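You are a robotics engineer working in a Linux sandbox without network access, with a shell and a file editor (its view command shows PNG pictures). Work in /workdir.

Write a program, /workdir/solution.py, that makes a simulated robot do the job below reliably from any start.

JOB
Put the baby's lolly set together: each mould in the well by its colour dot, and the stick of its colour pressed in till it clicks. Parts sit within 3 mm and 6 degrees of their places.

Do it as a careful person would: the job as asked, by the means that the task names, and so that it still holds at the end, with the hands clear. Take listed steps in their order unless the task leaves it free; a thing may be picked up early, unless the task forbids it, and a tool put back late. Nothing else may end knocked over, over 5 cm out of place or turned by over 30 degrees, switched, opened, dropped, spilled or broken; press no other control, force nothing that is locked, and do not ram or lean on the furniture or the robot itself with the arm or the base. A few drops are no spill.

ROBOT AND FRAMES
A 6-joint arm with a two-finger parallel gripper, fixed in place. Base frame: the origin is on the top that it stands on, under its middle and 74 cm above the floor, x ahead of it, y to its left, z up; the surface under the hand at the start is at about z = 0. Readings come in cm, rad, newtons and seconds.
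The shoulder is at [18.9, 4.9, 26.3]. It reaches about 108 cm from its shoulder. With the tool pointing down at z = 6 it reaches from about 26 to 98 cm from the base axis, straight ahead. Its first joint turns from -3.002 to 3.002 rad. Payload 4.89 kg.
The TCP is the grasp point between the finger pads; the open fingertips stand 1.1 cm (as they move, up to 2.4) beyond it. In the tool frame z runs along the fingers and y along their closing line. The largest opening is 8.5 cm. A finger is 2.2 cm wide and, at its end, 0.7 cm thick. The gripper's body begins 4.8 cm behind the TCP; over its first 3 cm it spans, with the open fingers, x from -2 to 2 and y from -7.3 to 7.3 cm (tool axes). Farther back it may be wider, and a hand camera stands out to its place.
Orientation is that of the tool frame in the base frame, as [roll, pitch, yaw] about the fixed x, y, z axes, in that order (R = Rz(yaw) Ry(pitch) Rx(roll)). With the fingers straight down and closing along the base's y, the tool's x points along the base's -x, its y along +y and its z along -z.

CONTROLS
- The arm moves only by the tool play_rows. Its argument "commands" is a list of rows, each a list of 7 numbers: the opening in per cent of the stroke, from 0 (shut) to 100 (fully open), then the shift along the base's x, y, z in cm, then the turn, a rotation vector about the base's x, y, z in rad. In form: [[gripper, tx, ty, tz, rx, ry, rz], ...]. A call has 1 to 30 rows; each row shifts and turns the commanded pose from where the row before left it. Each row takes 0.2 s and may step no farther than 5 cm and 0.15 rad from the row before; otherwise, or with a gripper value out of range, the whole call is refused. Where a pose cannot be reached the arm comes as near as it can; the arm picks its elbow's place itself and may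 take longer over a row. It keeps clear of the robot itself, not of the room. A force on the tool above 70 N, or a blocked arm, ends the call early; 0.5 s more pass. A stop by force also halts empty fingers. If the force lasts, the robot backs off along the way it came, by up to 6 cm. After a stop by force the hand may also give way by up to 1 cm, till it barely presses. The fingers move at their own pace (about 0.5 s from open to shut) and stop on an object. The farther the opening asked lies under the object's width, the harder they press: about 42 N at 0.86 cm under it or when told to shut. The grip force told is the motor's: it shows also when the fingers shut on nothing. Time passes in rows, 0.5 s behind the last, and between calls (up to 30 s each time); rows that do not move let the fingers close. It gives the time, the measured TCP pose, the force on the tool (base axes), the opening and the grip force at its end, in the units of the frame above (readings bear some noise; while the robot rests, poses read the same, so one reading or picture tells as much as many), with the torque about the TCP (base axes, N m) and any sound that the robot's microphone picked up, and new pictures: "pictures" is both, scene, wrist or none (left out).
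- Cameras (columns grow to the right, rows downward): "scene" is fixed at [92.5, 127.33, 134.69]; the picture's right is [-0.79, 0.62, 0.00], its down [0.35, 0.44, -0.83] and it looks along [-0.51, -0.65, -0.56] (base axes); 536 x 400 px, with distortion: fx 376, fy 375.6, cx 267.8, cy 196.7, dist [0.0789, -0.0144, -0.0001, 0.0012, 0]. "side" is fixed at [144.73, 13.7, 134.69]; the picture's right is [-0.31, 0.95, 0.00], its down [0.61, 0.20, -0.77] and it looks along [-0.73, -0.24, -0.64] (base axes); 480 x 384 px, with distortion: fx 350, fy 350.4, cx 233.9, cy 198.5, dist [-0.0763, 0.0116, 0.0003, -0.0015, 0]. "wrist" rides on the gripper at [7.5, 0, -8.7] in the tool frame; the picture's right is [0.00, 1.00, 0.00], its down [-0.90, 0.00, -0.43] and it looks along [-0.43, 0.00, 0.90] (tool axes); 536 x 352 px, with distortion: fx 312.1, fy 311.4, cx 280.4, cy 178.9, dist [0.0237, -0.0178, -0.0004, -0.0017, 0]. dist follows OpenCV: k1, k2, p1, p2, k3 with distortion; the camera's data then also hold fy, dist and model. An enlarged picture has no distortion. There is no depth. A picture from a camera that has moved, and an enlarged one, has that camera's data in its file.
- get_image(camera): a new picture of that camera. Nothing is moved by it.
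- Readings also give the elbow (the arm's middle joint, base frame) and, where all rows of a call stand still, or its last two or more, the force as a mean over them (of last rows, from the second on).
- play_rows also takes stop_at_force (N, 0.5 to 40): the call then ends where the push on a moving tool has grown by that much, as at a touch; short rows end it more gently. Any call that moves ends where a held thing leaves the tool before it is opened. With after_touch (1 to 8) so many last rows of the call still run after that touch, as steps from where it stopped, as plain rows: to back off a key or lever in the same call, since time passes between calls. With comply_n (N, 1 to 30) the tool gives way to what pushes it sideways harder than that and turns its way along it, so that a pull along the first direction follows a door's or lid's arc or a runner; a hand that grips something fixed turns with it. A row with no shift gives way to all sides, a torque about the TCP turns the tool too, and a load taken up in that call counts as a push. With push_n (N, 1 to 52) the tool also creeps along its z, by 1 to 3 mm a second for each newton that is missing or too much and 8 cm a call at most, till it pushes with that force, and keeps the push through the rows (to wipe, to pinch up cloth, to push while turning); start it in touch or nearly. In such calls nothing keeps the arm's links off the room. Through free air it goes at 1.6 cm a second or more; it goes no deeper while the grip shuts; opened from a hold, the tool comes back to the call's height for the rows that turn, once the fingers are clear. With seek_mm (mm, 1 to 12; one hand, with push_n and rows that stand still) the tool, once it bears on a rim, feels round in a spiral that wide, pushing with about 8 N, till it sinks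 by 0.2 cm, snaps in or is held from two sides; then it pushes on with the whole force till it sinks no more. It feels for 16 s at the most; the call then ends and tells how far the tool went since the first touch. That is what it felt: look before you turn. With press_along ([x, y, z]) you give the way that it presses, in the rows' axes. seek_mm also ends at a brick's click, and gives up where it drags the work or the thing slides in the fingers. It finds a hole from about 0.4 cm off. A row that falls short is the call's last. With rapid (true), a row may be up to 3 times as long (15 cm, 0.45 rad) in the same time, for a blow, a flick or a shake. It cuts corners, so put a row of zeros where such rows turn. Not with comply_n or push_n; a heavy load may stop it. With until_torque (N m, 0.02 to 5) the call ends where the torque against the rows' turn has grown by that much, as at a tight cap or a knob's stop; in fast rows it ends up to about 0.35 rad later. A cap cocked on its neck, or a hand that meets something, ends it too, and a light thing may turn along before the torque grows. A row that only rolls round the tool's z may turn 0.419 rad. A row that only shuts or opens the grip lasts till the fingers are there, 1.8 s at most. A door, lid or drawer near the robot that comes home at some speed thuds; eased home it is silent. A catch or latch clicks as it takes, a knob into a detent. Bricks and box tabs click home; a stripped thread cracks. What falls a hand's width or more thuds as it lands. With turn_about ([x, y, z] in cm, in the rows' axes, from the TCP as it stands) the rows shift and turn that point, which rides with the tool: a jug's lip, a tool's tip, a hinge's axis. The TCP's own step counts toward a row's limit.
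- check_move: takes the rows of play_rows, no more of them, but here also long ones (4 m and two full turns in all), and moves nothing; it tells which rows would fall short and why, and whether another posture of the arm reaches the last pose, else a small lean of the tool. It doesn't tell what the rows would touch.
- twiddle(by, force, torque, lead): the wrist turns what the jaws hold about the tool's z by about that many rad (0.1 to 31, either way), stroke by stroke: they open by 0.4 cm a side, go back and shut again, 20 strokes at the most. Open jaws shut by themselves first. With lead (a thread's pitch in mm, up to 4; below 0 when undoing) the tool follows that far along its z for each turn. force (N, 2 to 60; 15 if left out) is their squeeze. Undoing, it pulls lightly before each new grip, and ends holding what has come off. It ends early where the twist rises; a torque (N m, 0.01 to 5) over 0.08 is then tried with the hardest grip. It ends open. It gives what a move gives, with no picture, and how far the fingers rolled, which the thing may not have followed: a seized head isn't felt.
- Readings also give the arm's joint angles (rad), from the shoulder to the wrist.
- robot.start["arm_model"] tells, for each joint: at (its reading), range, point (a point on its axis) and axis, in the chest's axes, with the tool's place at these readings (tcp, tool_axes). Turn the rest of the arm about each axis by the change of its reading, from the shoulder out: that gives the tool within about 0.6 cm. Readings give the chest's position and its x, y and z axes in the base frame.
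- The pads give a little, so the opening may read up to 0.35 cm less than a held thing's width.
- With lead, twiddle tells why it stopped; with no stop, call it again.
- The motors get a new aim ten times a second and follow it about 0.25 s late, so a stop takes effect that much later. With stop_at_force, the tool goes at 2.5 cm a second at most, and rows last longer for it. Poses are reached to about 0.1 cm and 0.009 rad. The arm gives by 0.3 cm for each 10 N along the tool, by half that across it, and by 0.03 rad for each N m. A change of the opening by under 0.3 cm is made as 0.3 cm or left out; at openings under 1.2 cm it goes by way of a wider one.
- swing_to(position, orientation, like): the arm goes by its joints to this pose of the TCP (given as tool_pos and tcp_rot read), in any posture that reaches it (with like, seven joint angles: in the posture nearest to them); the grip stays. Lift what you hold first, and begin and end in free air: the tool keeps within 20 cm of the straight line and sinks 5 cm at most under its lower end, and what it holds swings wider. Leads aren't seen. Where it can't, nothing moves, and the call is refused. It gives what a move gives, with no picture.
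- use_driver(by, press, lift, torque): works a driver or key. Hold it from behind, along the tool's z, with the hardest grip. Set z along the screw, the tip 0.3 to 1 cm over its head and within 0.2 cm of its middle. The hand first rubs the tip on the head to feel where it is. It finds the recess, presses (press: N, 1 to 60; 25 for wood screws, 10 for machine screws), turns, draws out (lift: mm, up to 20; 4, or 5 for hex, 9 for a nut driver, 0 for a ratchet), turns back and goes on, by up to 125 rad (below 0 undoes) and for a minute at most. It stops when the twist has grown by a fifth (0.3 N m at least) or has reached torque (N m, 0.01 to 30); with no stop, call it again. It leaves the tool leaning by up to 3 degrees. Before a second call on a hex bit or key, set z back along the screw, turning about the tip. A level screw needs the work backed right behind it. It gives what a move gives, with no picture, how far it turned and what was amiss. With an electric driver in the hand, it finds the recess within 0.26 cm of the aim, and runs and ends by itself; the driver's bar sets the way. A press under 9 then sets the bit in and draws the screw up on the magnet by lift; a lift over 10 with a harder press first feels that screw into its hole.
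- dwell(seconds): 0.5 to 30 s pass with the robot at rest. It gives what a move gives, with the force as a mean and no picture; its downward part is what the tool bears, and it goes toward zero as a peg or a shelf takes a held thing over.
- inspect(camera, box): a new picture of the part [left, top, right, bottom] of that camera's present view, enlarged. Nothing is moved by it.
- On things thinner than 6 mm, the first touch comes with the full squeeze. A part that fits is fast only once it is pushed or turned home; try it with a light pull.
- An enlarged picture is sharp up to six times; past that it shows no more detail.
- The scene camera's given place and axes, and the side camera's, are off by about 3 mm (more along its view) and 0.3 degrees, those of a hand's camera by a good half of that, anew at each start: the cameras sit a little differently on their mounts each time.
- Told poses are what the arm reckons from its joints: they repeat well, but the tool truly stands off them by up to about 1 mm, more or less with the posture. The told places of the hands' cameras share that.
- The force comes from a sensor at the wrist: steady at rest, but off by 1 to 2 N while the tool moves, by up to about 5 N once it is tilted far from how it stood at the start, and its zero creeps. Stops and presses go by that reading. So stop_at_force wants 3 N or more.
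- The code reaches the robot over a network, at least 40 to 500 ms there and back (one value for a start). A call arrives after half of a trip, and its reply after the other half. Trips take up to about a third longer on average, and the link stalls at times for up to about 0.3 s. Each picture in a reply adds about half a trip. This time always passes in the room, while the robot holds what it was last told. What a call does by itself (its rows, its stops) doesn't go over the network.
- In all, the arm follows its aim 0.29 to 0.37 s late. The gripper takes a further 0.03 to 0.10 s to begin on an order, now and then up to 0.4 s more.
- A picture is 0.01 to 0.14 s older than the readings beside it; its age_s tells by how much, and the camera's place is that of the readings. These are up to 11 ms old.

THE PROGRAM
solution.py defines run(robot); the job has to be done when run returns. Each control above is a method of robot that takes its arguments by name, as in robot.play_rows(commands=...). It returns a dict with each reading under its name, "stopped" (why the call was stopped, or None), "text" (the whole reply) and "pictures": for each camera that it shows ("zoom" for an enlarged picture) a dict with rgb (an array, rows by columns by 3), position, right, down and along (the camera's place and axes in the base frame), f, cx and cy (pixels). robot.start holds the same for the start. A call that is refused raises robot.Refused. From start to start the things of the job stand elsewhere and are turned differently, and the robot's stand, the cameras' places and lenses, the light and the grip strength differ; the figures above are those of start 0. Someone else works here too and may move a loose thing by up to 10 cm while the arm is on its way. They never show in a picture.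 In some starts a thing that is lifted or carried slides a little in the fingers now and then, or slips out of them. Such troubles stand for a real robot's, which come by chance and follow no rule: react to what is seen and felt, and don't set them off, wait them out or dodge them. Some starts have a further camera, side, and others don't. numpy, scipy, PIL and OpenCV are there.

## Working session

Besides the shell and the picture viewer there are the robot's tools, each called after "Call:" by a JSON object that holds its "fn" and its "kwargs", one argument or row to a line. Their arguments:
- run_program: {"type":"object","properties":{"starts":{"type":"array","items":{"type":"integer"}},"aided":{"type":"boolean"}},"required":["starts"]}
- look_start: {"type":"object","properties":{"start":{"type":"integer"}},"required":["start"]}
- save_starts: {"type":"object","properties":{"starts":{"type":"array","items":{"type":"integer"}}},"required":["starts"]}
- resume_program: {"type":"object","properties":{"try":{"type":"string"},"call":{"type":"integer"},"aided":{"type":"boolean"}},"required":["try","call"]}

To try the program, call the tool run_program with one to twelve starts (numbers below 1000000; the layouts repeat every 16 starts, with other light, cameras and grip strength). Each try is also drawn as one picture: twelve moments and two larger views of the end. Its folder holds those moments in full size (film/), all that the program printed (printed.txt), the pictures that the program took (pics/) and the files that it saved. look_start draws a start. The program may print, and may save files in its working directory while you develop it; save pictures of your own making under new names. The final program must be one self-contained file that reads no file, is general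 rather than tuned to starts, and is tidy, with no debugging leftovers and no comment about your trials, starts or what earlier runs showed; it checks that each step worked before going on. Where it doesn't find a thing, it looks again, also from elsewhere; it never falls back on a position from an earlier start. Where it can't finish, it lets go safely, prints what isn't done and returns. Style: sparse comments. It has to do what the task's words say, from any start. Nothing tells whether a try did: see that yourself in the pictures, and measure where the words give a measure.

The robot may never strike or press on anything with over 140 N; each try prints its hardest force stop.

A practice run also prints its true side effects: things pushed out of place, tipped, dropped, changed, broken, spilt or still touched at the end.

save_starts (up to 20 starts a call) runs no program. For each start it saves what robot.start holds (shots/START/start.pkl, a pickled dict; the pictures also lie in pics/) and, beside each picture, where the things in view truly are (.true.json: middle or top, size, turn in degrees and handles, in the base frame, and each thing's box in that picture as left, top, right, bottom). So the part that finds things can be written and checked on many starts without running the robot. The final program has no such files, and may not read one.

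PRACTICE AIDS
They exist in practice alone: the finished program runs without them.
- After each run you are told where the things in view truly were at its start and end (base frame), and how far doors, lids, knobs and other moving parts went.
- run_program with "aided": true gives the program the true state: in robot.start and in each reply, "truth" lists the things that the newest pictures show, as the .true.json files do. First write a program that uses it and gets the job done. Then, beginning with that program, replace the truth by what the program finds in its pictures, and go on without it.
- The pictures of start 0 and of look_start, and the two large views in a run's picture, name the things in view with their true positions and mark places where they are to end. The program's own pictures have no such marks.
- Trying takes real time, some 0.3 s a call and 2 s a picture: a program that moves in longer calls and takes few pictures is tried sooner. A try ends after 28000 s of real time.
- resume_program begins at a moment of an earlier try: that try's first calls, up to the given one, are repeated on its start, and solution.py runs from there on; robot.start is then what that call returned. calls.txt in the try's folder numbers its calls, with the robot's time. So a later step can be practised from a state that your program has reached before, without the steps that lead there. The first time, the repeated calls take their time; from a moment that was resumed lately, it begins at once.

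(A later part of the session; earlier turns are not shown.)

```bash
cd /workdir; ls; ls dev src runs; cat src/a_vision.py
```

```text
dev
pics
runs
shots
solution.py
src
start0
dev:
colstat.py
geo.py
lib0.py
lib1.py
mont.py
off.py
seg.py
shapefit.py
t1.py

runs:
002_start9
003_start0
004_start0
005_start0
006_start0
007_start0

src:
a_vision.py
"""Put the lolly set together: each mould into the well at its dot, then its stick till it clicks.

Lengths are in cm. A part's pose is a 4 x 4 matrix; its origin lies in the plane where stick and
mould meet, with z towards the handle and y along the oval's long axis.
"""
import itertools
from collections import namedtuple

import cv2
import numpy as np
from scipy.ndimage import gaussian_filter1d, map_coordinates
from scipy.optimize import least_squares
from scipy.spatial.transform import Rotation

UP = np.array([0.0, 0.0, 1.0])
CAMERA = np.array([7.5, 0.0, -8.7])
CAMERA_TILT = 0.444
STROKE = 8.5

STAND_TOP = 3.6
PITCH = 5.73
DOT_OFFSET = 3.87
DOT_RADIUS = 0.85
SEAT = 7.0
MOULD_HEIGHT = 6.2
BLADE = 4.6
HANDLE_TOP = 3.6
CAP = 0.4
TRAY_FLOOR = 0.4
RACK_TOP = 5.6

# hue, its tolerance, saturation that is surely the colour, saturation that may be
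COLOURS = {'red': (0, 17, 0.36, 0.22), 'yellow': (48, 14, 0.46, 0.42), 'green': (114, 30, 0.29, 0.22),
           'blue': (217, 18, 0.38, 0.2), 'purple': (278, 38, 0.24, 0.1)}


class Trouble(Exception):
    pass


def wrap(angle):
    return (angle + np.pi) % (2 * np.pi) - np.pi


def turn(axis, angle):
    return Rotation.from_euler(axis, angle).as_matrix()


def pose(place, axes=None):
    out = np.eye(4)
    out[:3, 3] = place
    if axes is not None:
        out[:3, :3] = axes
    return out


def carry(frame, points):
    return np.asarray(points, float) @ frame[:3, :3].T + frame[:3, 3]


def difference(start, end):
    """Shift and rotation vector that lead from one pose to another."""
    return np.r_[end[:3, 3] - start[:3, 3], Rotation.from_matrix(end[:3, :3] @ start[:3, :3].T).as_rotvec()]


def heading(vector):
    return float(np.arctan2(vector[1], vector[0]))


def tilt(frame):
    return float(np.arccos(np.clip(frame[2, 2], -1, 1)))


def oval(a, b, z, n=36):
    t = np.arange(n) * 2 * np.pi / n
    return np.c_[a * np.cos(t), b * np.sin(t), np.full(n, z)]


def block(xs, ys, zs):
    return np.array(list(itertools.product(xs, ys, zs)), float)


def handle_shape(a=0.6, b=1.29, r=0.42):
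    ball = block(*[(0, 0.45, 1)] * 3)
    ball = ball[ball.max(1) == 1]
    ball *= r / np.linalg.norm(ball, axis=1)[:, None]
    corner = np.vstack([ball + [a - r, b - r, HANDLE_TOP - r], ball[ball[:, 2] == 0] + [a - r, b - r, CAP]])
    return np.vstack([corner * sign for sign in block((-1, 1), (-1, 1), (1,))])


def mould_shape(depth):
    share = depth / MOULD_HEIGHT
    return [np.vstack([oval(1.37, 2.02, 0), oval(1.37 - 0.21 * share, 2.02 - 0.29 * share, -depth)])]


# A shape is a list of convex pieces.
MOULD = mould_shape(MOULD_HEIGHT)
MOULD_TOP = mould_shape(SEAT - STAND_TOP)
STICK_TOP = [np.vstack([oval(1.73, 2.44, 0), oval(1.73, 2.44, CAP)]), handle_shape()]
STICK = STICK_TOP + [np.vstack([oval(1.03, 1.71, 0), oval(1.03, 1.71, -0.57)]),
                     np.vstack([oval(0.22, 0.6, 0, 12), oval(0.22, 0.6, -4.2, 12), oval(0.1, 0.33, -BLADE, 12)])]
MOUTH = [oval(1.17, 1.82, 0)]
DOT = [oval(DOT_RADIUS, DOT_RADIUS, 0)]


def fingertip(width):
    """How far the fingertips stand beyond the TCP."""
    return float(np.sqrt(5.715 ** 2 - (width / 2 - 0.6) ** 2) - 3.315)


def finger_shape(width):
    y, z = width / 2, fingertip(width)
    pad = np.vstack([block((-1.1, 1.1), (y, y + 0.75), (z,)), block((-1.1, 1.1), (y, y + 1.5), (z - 3.8,))])
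    link = np.vstack([block((-1.4, 1.4), (y + 0.5, y + 1.9), (z - 3.2,)),
                      block((-1.95, 1.95), (y + 0.25, y + 3.6), (z - 4.8, z - 6.5))])
    return [piece * [1, side, 1] for piece in (pad, link) for side in (-1, 1)]


def colour_masks(rgb):
    image = cv2.GaussianBlur(rgb.astype(np.float32), (0, 0), 0.8) / 255
    hue, sat, val = cv2.split(cv2.cvtColor(image, cv2.COLOR_RGB2HSV))
    masks = {}
    for name, (middle, spread, sure, maybe) in COLOURS.items():
        fits = (np.abs((hue - middle + 180) % 360 - 180) < spread) & (sat * val > 0.035)
        strength = sat
        if name == 'green':
            strength = 1 - image[..., 2] / (image[..., 1] + 1e-3)
        if name == 'yellow':
            strength = sat + np.clip(val - 0.8, 0, 0.16)
        _, regions = cv2.connectedComponents((fits & (strength > maybe)).astype(np.uint8))
        seeds = np.bincount(regions[fits & (strength > sure) & (sat * val > 0.08)], minlength=regions.max() + 1)
        seeds[0] = 0
        masks[name] = (seeds >= 6)[regions].astype(np.uint8)
    return masks


def grow(mask, pixels):
    return cv2.dilate(mask, cv2.getStructuringElement(cv2.MORPH_ELLIPSE, (2 * pixels + 1,) * 2))


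Blob = namedtuple('Blob', 'contour middle area edge')


class View:
    """A wrist picture as a pinhole view; mount is the correction of the camera's told place."""

    def __init__(self, picture, tool, width, mount):
        self.f = float(picture['f'])
        self.centre = np.array([picture['cx'], picture['cy']], float)
        self.rgb = np.ascontiguousarray(picture['rgb'])
        if picture.get('dist') is not None:
            ideal = np.array([[self.f, 0, self.centre[0]], [0, self.f, self.centre[1]], [0, 0, 1]])
            real = ideal.copy()
            real[1, 1] = picture.get('fy', self.f)
            maps = cv2.initUndistortRectifyMap(real, np.array(picture['dist'], float), None, ideal,
                                               self.rgb.shape[1::-1], cv2.CV_32FC1)
            self.rgb = cv2.remap(self.rgb, *maps, cv2.INTER_CUBIC, borderMode=cv2.BORDER_REPLICATE)
        self.told = pose(picture['position'], np.array([picture[k] for k in ('right', 'down', 'along')]).T)
        self.tool = tool
        self.remount(mount)
        self.fingers = grow(self.draw(finger_shape(width), tool), round(self.f / 150))
        self.masks = colour_masks(self.rgb)
        self.found = {}

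    def remount(self, mount):
        frame = self.told @ pose(mount[:3], Rotation.from_rotvec(mount[3:]).as_matrix())
        self.axes, self.place = frame[:3, :3], frame[:3, 3]

    def project(self, points):
        local = (np.asarray(points, float) - self.place) @ self.axes
        return self.centre + self.f * local[..., :2] / np.maximum(local[..., 2:], 0.5)

    def ray(self, pixels):
        flat = (np.asarray(pixels, float) - self.centre) / self.f
        return np.concatenate([flat, np.ones_like(flat[..., :1])], -1) @ self.axes.T

    def on_level(self, pixels, z):
        ray = self.ray(pixels)
        return self.place + ray * (z - self.place[2]) / np.minimum(ray[..., 2:], -0.05)

    def lookup(self, image, pixels, outside):
        u, v = np.round(pixels).astype(int).T
        inside = (u >= 2) & (v >= 2) & (u < image.shape[1] - 2) & (v < image.shape[0] - 2)
        return np.where(inside, image[v * inside, u * inside], outside)

    def shows(self, point):
        return not self.lookup(self.fingers, self.project([point]), 1)[0]

    def draw(self, shape, frame):
        mask = np.zeros(self.rgb.shape[:2], np.uint8)
        for piece in shape:
            corners = np.clip(self.project(carry(frame, piece)), -4000, 4000)
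            cv2.fillConvexPoly(mask, cv2.convexHull(np.int32(corners * 8)), 1, shift=3)
        return mask

    def cover(self, colour):
        """Where the fingers or parts of other colours may hide a part."""
        return self.fingers | np.any([m for name, m in self.masks.items() if name != colour], 0)

    def blobs(self, colour):
        if colour not in self.found:
            contours, _ = cv2.findContours(self.masks[colour], cv2.RETR_EXTERNAL, cv2.CHAIN_APPROX_NONE)
            cover = self.cover(colour)
            self.found[colour] = [Blob(c, c[:, 0].mean(0), cv2.contourArea(c), self.true_edge(c, cover))
                                  for c in contours if cv2.contourArea(c) > 20]
        return self.found[colour]

    def true_edge(self, contour, cover):
        """Points of a contour, moved onto the step in colour; those without one are left out."""
        line = gaussian_filter1d(contour[:, 0].astype(float), 1.5, axis=0, mode='wrap')
        along = np.roll(line, -2, 0) - np.roll(line, 2, 0)
        normal = along[:, ::-1] * [-1, 1] / (np.linalg.norm(along, axis=1)[:, None] + 1e-9)
        every = 1 + len(line) // 200
        line, normal = line[::every], normal[::every]
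        across = line[:, None] + normal[:, None] * np.arange(-3, 3.6, 0.5)[:, None]
        profile = np.stack([map_coordinates(self.rgb[..., k], [across[..., 1], across[..., 0]], float, 1, 'nearest')
                            for k in range(3)], -1)
        outer = profile[:, -2:].mean(1)
        step = profile[:, :2].mean(1) - outer
        size = np.linalg.norm(step, axis=1) + 1e-6
        share = np.clip(np.einsum('ijk,ik->ij', profile - outer[:, None], step) / size[:, None] ** 2, 0, 1)
        points = line + normal * (share.sum(1) * 0.5 - 3.25)[:, None]
        return points[(size > 22) & (self.lookup(cover, line + 3 * normal, 1) == 0)]


def outline_error(view, shape, frame, points):
    """Signed distances in pixels from points to a shape's outline, and their slopes with its pose."""
    best = np.full(len(points), np.inf)
    normals, touch = np.zeros((len(points), 2)), np.zeros((len(points), 3))
    for piece in shape:
        solid = carry(frame, piece)
        flat = view.project(solid)
        hull = cv2.convexHull(flat.astype(np.float32), returnPoints=False)[:, 0]
        after = np.roll(hull, -1)
        side = flat[after] - flat[hull]
        length = np.linalg.norm(side, axis=1) + 1e-9
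        normal = side[:, ::-1] * [1, -1] / length[:, None]
        gaps = points @ normal.T - (normal * flat[hull]).sum(1)
        k = gaps.argmax(1)
        gap = gaps[np.arange(len(points)), k]
        share = np.clip(((points - flat[hull[k]]) * side[k]).sum(1) / length[k] ** 2, 0, 1)[:, None]
        nearer = gap < best
        best[nearer] = gap[nearer]
        normals[nearer] = normal[k][nearer]
        touch[nearer] = (solid[hull[k]] * (1 - share) + solid[after[k]] * share)[nearer]
    local = (touch - view.place) @ view.axes
    depth = np.maximum(local[:, 2:], 0.5)
    slope = np.c_[normals, -(normals * local[:, :2] / depth).sum(1)] @ view.axes.T * view.f / depth
    return best, np.c_[slope, np.cross(touch - frame[:3, 3], slope)]


Fit = namedtuple('Fit', 'pose score')


class Sighting:
    """What a view shows of one colour about a place, without the known things of that colour."""

    def __init__(self, view, colour, shape, frame, known=()):
        self.view = view
        self.cover = view.cover(colour)
        others = np.zeros_like(self.cover)
        for other in known:
            others |= grow(view.draw(*other), round(view.f / 110))
        self.cover |= others
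        expected = view.draw(shape, frame)
        self.mask = np.zeros_like(expected)
        edges = [np.zeros((0, 2))]
        for blob in view.blobs(colour):
            filled = cv2.drawContours(np.zeros_like(expected), [blob.contour], -1, 1, -1)
            if (filled & expected).sum() > 0.12 * min(blob.area, expected.sum()):
                self.mask |= filled
                edges.append(blob.edge)
        edge = np.vstack(edges)
        self.edge = edge[view.lookup(others, edge, 1) == 0]
        self.scale = view.f / np.linalg.norm(frame[:3, 3] - view.place)
        self.mouth = np.zeros((0, 2))

    def add_mouth(self, frame):
        """Trace the near half of a mould's mouth, where its dark inside meets the rim."""
        eye = carry(np.linalg.inv(frame), self.view.place)
        if eye[2] < 0.3 * np.linalg.norm(eye) or self.scale < 12:
            return
        rim = MOUTH[0][MOUTH[0] @ eye > 0]
        outward = rim / np.linalg.norm(rim, axis=1)[:, None]
        pixels = self.view.project(carry(frame, rim[:, None] + outward[:, None] * np.arange(-0.6, 0.6, 0.02)[:, None]))
        at = [pixels[..., 1], pixels[..., 0]]
        light = map_coordinates(self.view.rgb.max(2), at, float, 1, 'nearest')
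        solid = cv2.erode(self.mask & ~self.view.fingers, np.ones((5, 5), np.uint8))
        rise = gaussian_filter1d(light, 2, axis=1, order=1) * map_coordinates(solid, at, float, 0)
        self.mouth = pixels[np.arange(len(rim)), rise.argmax(1)][rise.max(1) > 1.5]

    def agreement(self, shape, frame):
        drawn = self.view.draw(shape, frame)
        free = 1 - self.cover
        if len(self.edge) < 8 or (drawn & free).sum() < 20:
            return 0.0
        overlap = (drawn & self.mask & free).sum() / ((drawn | self.mask) & free).sum()
        error = outline_error(self.view, shape, frame, self.edge)[0]
        return float(overlap + np.mean(np.abs(error) < max(1.2, 0.1 * self.scale))) / 2


def fit(sightings, shape, start, slack, axes=np.eye(3), rounds=14, guess=None):
    """The pose whose outlines match best; slack is its give from start, in shift and turn about the axes."""
    used = [(s, outline, points) for s in sightings
            for outline, points in ((shape, s.edge), (MOUTH, s.mouth)) if len(points) >= 6]
    basis = np.kron(np.eye(2), axes)
    stiffness = np.diag(1 / np.asarray(slack, float) ** 2)
    frame = start if guess is None else guess
    for reach in np.geomspace(1.0, 0.04, rounds) if used else ():
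        normal, pull = stiffness.copy(), -stiffness @ basis.T @ difference(start, frame)
        for s, outline, points in used:
            error, slope = outline_error(s.view, outline, frame, points)
            slope = slope @ basis
            noise = max(0.5, reach * s.scale)
            weight = min(1, 30 / len(error)) / max(0.5, 0.04 * s.scale) ** 2 / (1 + (error / (2 * noise)) ** 2) ** 2
            normal += slope.T @ (slope * weight[:, None])
            pull += slope.T @ (weight * error)
        step = np.linalg.solve(normal + np.diag([1, 1, 1, 20, 20, 20]), pull)
        step /= max(1, np.linalg.norm(step[:3]) / 1.5, np.linalg.norm(step[3:]) / 0.3)
        step = basis @ step
        frame = pose(frame[:3, 3] + step[:3], Rotation.from_rotvec(step[3:]).as_matrix() @ frame[:3, :3])
    scores = [s.agreement(shape, frame) for s in sightings]
    return Fit(frame, float(np.mean(scores)) if scores else 0.0)


def measure(views, colour, shape, start, slack, known=(), axes=np.eye(3)):
    """Fit a part twice, the second time to what lies about the first result."""
    result = fit([Sighting(v, colour, shape, start, known) for v in views], shape, start, slack, axes)
    sightings = [Sighting(v, colour, shape, result.pose, known) for v in views]
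    if shape is MOULD or shape is MOULD_TOP:
        for s in sightings:
            s.add_mouth(result.pose)
    return fit(sightings, shape, start, slack, axes, guess=result.pose)


def dots_in(view):
    """Round spots of a dot's size at the level of the stand's top."""
    spots = []
    for colour in COLOURS:
        for blob in view.blobs(colour):
            if len(blob.edge) < 12:
                continue
            rim = view.on_level(blob.edge, STAND_TOP)[:, :2]
            mean = rim.mean(0)
            x, y, c = np.linalg.lstsq(np.c_[2 * (rim - mean), np.ones(len(rim))], ((rim - mean) ** 2).sum(1), None)[0]
            radii = np.linalg.norm(rim - mean - [x, y], axis=1)
            if abs(radii.mean() - DOT_RADIUS) < 0.13 and radii.std() < 0.05 and np.hypot(x, y) < 0.35:
                spots.append((colour, np.r_[mean + [x, y], STAND_TOP]))
    return spots
```

```bash
cd /workdir; cat dev/off.py dev/t1.py dev/lib1.py dev/mont.py; cat dev/geo.py
```

```text
import sys,pickle,glob,time; sys.path.insert(0,'/workdir/src')
exec(open('/workdir/src/a_vision.py').read())
np.set_printoptions(precision=2,suppress=True,linewidth=200)
def toolpose(a): return pose(a['tool_pos'],Rotation.from_euler('xyz',a['tcp_rot']).as_matrix())
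def loadv(f,mount=np.zeros(6)):
    r=pickle.load(open(f,'rb')); p=r['pictures']; p=p.get('zoom') or p['wrist']
    v=View(p,toolpose(r['arm']),r['arm']['grip_width'],mount); v.truth={t['name']:t for t in r.get('truth',[])}; return v
PAL={'red':(255,0,0),'yellow':(255,255,0),'green':(0,255,0),'blue':(0,120,255),'purple':(255,0,255)}
def show(v,shapes=(),k=1.5,cols=None):
    im=cv2.resize(v.rgb,None,fx=k,fy=k)
    cs,_=cv2.findContours(v.fingers,cv2.RETR_EXTERNAL,cv2.CHAIN_APPROX_SIMPLE); cv2.drawContours(im,[np.int32(c*k) for c in cs],-1,(255,128,0),1)
    for shape,T in shapes:
        for q in shape: cv2.polylines(im,[cv2.convexHull(np.int32(((v.project(carry(T,q))+.5)*k-.5)*8))],True,(255,255,255),1,cv2.LINE_AA,3)
    for c in cols or COLOURS:
        for b in v.blobs(c):
            for q in b.edge: cv2.circle(im,tuple(int(x) for x in (q+.5)*k),1,(0,255,255),-1)
    return im
def sheet(ims,cols,out='/tmp/a.png'):
    H=max(i.shape[0] for i in ims);W=max(i.shape[1] for i in ims)
    m=np.zeros((H*((len(ims)+cols-1)//cols),W*cols,3),np.uint8)
    for j,i in enumerate(ims): m[j//cols*H:j//cols*H+i.shape[0],j%cols*W:j%cols*W+i.shape[1]]=i
    cv2.imwrite(out,m[...,::-1])
exec(open('/workdir/dev/off.py').read())
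D='/workdir/runs/006_start0/'
# calibration from all native views that show dots
vs=[loadv(f) for f in sorted(glob.glob(D+'*_m[046].pkl')+glob.glob(D+'*_s7.pkl')+glob.glob(D+'*_s00.pkl'))]
order=['purple','blue','green','yellow','red']
obs=[(v,order.index(c)-2,v.project(p)) for v in vs for c,p in dots_in(v) if abs(p[1]+20.5)<.6]
def res(x):
    out=[]
    for v,k,uv in obs:
        v.remount(x[:6]); out.append(v.on_level(uv,3.6)[:2]-x[6:8]-k*x[9]*np.array([np.cos(x[8]),np.sin(x[8])]))
    return np.r_[np.concatenate(out)/.04,x[:3]/.2,x[3:6]/.003]
r=least_squares(res,np.r_[np.zeros(6),46.7,-20.5,0,5.72]); print(len(obs),r.x[:3],r.x[3:6]*1000,r.x[6:].round(3).tolist(),r.fun.std()*.04)
mount=r.x[:6]; ims=[]
for c in ['red','yellow','green','blue','purple']:
    for kind,shape,tags,dz in (('mould',MOULD,['m0','m0z','m1','m3','m3z','m4','m4z'],3.1),):
        for t in tags:
            v=loadv(D+f'{c}_{t}.pkl',mount); tr=v.truth[f'{c} lolly {kind}']
            T=pose(np.array(tr['centre'])+[0,0,dz],turn('z',np.radians(tr['yaw'])))
            sh=STICK_TOP if t in('s0','s0z','s1') else shape
            known=[(MOULD_TOP,pose([46.7+5.73*(order.index(c)-2),-24.35,7],None))] if t[:2]=='s4' else []
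            T0=T@pose([.1,.3,.3],turn('x',.05)) if t[1] in '01' else T@pose([0,.3,.3],turn('x',.1))
            t0=time.time()
            if t[1] in '01': T0=T@pose([.1,.3,.3],turn('z',.2)); f=measure([v],c,sh,T0,[2,2,1,.005,.005,1])
            else: f=measure([v],c,sh,T0,[1,.2,1,.02,.4,.03],known,v.tool[:3,:3])
            d=np.linalg.inv(T)@f.pose
            print(c,t,d[:3,3],np.degrees(Rotation.from_matrix(d[:3,:3]).as_rotvec()).round(1),round(f.score,2),round(time.time()-t0,2))
            if (c,t) in (('red','m1'),('green','m3z'),('purple','m0'),('yellow','m4z'),('green','s3z'),('blue','s4z'),('red','s4'),('purple','s0'),('yellow','s1')): ims.append(show(v,[(sh,f.pose)],1.1))
sheet(ims,3)
import numpy as np, pickle, cv2
from scipy.spatial.transform import Rotation as Rot

def down(yaw, lean=0.0):
    return Rot.from_euler('z', yaw) * Rot.from_euler('y', lean) * Rot.from_euler('xyz', [np.pi, 0, np.pi])
def wrap(a): return (a + np.pi) % (2 * np.pi) - np.pi

class Arm:
    def __init__(s, robot):
        s.r = robot; s.last = robot.start; s.g = 100.0 * s.last['grip_width'] / 8.5; s.g = min(s.g, 100)
        m = s.R.as_matrix()
        s.yaw = np.arctan2(-m[0, 1], m[1, 1]); s.lean = 0
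        j = s.last['joint angles']; y0 = j[0] - j[6]; s.yaw = y0 + wrap(s.yaw - y0)
    @property
    def p(s): return np.array(s.last['tool_pos'], float)
    @property
    def R(s): return Rot.from_euler('xyz', s.last['tcp_rot'])
    def rows(s, rows, **k):
        s.last = s.r.play_rows(commands=[[float(v) for v in r] for r in rows], **k)
        return s.last
    def plan(s, wps, step=4.0):
        rows = []; p, R, y, l = s.p, s.R, s.yaw, s.lean
        for q, y2, l2 in wps:
            q = np.array(q, float)
            n = int(max(1, np.ceil(np.linalg.norm(q - p) / step), np.ceil(np.hypot(y2 - y, l2 - l) / 0.13)))
            for i in range(1, n + 1):
                R2 = down(y + (y2 - y) * i / n, l + (l2 - l) * i / n)
                rows.append([s.g, *map(float, (q - p) / n), *map(float, (R2 * R.inv()).as_rotvec())]); R = R2
            p, y, l = q, y2, l2
        return rows
    def go(s, p, yaw=None, lean=None, step=4.0, **k):
        yaw = s.yaw if yaw is None else yaw; lean = s.lean if lean is None else lean
        rows = s.plan([(p, yaw, lean)], step)
        for i in range(0, len(rows), 30): s.rows(rows[i:i + 30], **k)
        s.yaw, s.lean = yaw, lean
        s.log('go %s' % np.round(p, 2))
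        return s.last
    def log(s, t):
        L = s.last
        extra = [l for l in L['text'].split('\n') if l.split(':')[0] not in ('time', 'tool_pos', 'tcp_rot', 'contact_force', 'moment', 'grip_width', 'grasp_force', 'joint angles', 'elbow', 'chest position', 'chest axes') and not l.startswith('joints allow')]
        print('%.1f' % L['time'], t, '->', np.round(s.p, 2), 'dR', np.round((s.R * down(s.yaw, s.lean).inv()).as_rotvec(), 3), 'F', L['contact_force'], 'M', L['moment'], 'w', L['grip_width'], L['grasp_force'], 'j7', L['joint angles'][6], L['stopped'] or '', extra or '')
    def grip(s, w, n=3):
        s.g = float(np.clip(w / 8.5 * 100, 0, 100)); s.rows([[s.g, 0, 0, 0, 0, 0, 0]] * n); s.log('grip %.2f' % w)
    def save(s, name, rep):
        rep = dict(rep); rep['arm'] = {k: v for k, v in s.last.items() if k not in ('pictures', 'truth')}
        pickle.dump(rep, open(name + '.pkl', 'wb'))
        return rep
    def shot(s, name, cam='wrist'):
        return s.save(name, s.r.get_image(camera=cam))
    def zoom(s, name, box, cam='wrist'):
        return s.save(name, s.r.inspect(camera=cam, box=[int(b) for b in box]))
    def zz(s, name, cam, P, h):
        pic = s.pics[cam]; d = np.array(P, float) - pic['position']
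        c = np.array([pic['cx'] + pic['f'] * (d @ pic['right']) / (d @ pic['along']), pic['cy'] + pic['f'] * (d @ pic['down']) / (d @ pic['along'])])
        return s.zoom(name, [c[0] - h, c[1] - h * .75, c[0] + h, c[1] + h * .75], cam)

def truth(rep):
    return {x['name']: x for x in rep['truth']}
import sys,pickle
from PIL import Image
def load(f):
    if f.endswith('.pkl'):
        r=pickle.load(open(f,'rb')); return Image.fromarray(list(r['pictures'].values())[0]['rgb'])
    return Image.open(f).convert('RGB')
out,cols,scale=sys.argv[1],int(sys.argv[2]),float(sys.argv[3])
ims=[load(f) for f in sys.argv[4:]]
ims=[i.resize((int(i.size[0]*scale),int(i.size[1]*scale)),Image.LANCZOS) for i in ims]
W=max(i.size[0] for i in ims);H=max(i.size[1] for i in ims)
m=Image.new('RGB',(W*cols,H*((len(ims)+cols-1)//cols)))
for k,im in enumerate(ims): m.paste(im,((k%cols)*W,(k//cols)*H))
m.save(out)
import numpy as np, cv2, pickle
def load(f): 
    r=pickle.load(open(f,'rb')); p=r['pictures']; return p.get('zoom') or p.get('wrist') or list(p.values())[0]
def KD(p): return np.array([[p['f'],0,p['cx']],[0,p.get('fy',p['f']),p['cy']],[0,0,1.]]), np.array(p.get('dist',np.zeros(5)),float)
def M(p): return np.array([p['right'],p['down'],p['along']])
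def proj(p,P):
    K,D=KD(p); c=(np.asarray(P,float).reshape(-1,3)-p['position'])@M(p).T
    return cv2.projectPoints(c,np.zeros(3),np.zeros(3),K,D)[0].reshape(-1,2)
def back(p,uv,z):
    K,D=KD(p); n=cv2.undistortPoints(np.asarray(uv,float).reshape(-1,1,2),K,D).reshape(-1,2)
    d=np.c_[n,np.ones(len(n))]@M(p); return p['position']+d*((z-p['position'][2])/d[:,2])[:,None]
def ortho(p,z,x0,x1,y0,y1,res=0.02):
    X,Y=np.meshgrid(np.arange(x0,x1,res),np.arange(y0,y1,res),indexing='ij')
    uv=proj(p,np.c_[X.ravel(),Y.ravel(),np.full(X.size,z)]).astype(np.float32)
    return cv2.remap(p['rgb'],uv[:,0].reshape(X.shape),uv[:,1].reshape(X.shape),cv2.INTER_LINEAR)
```

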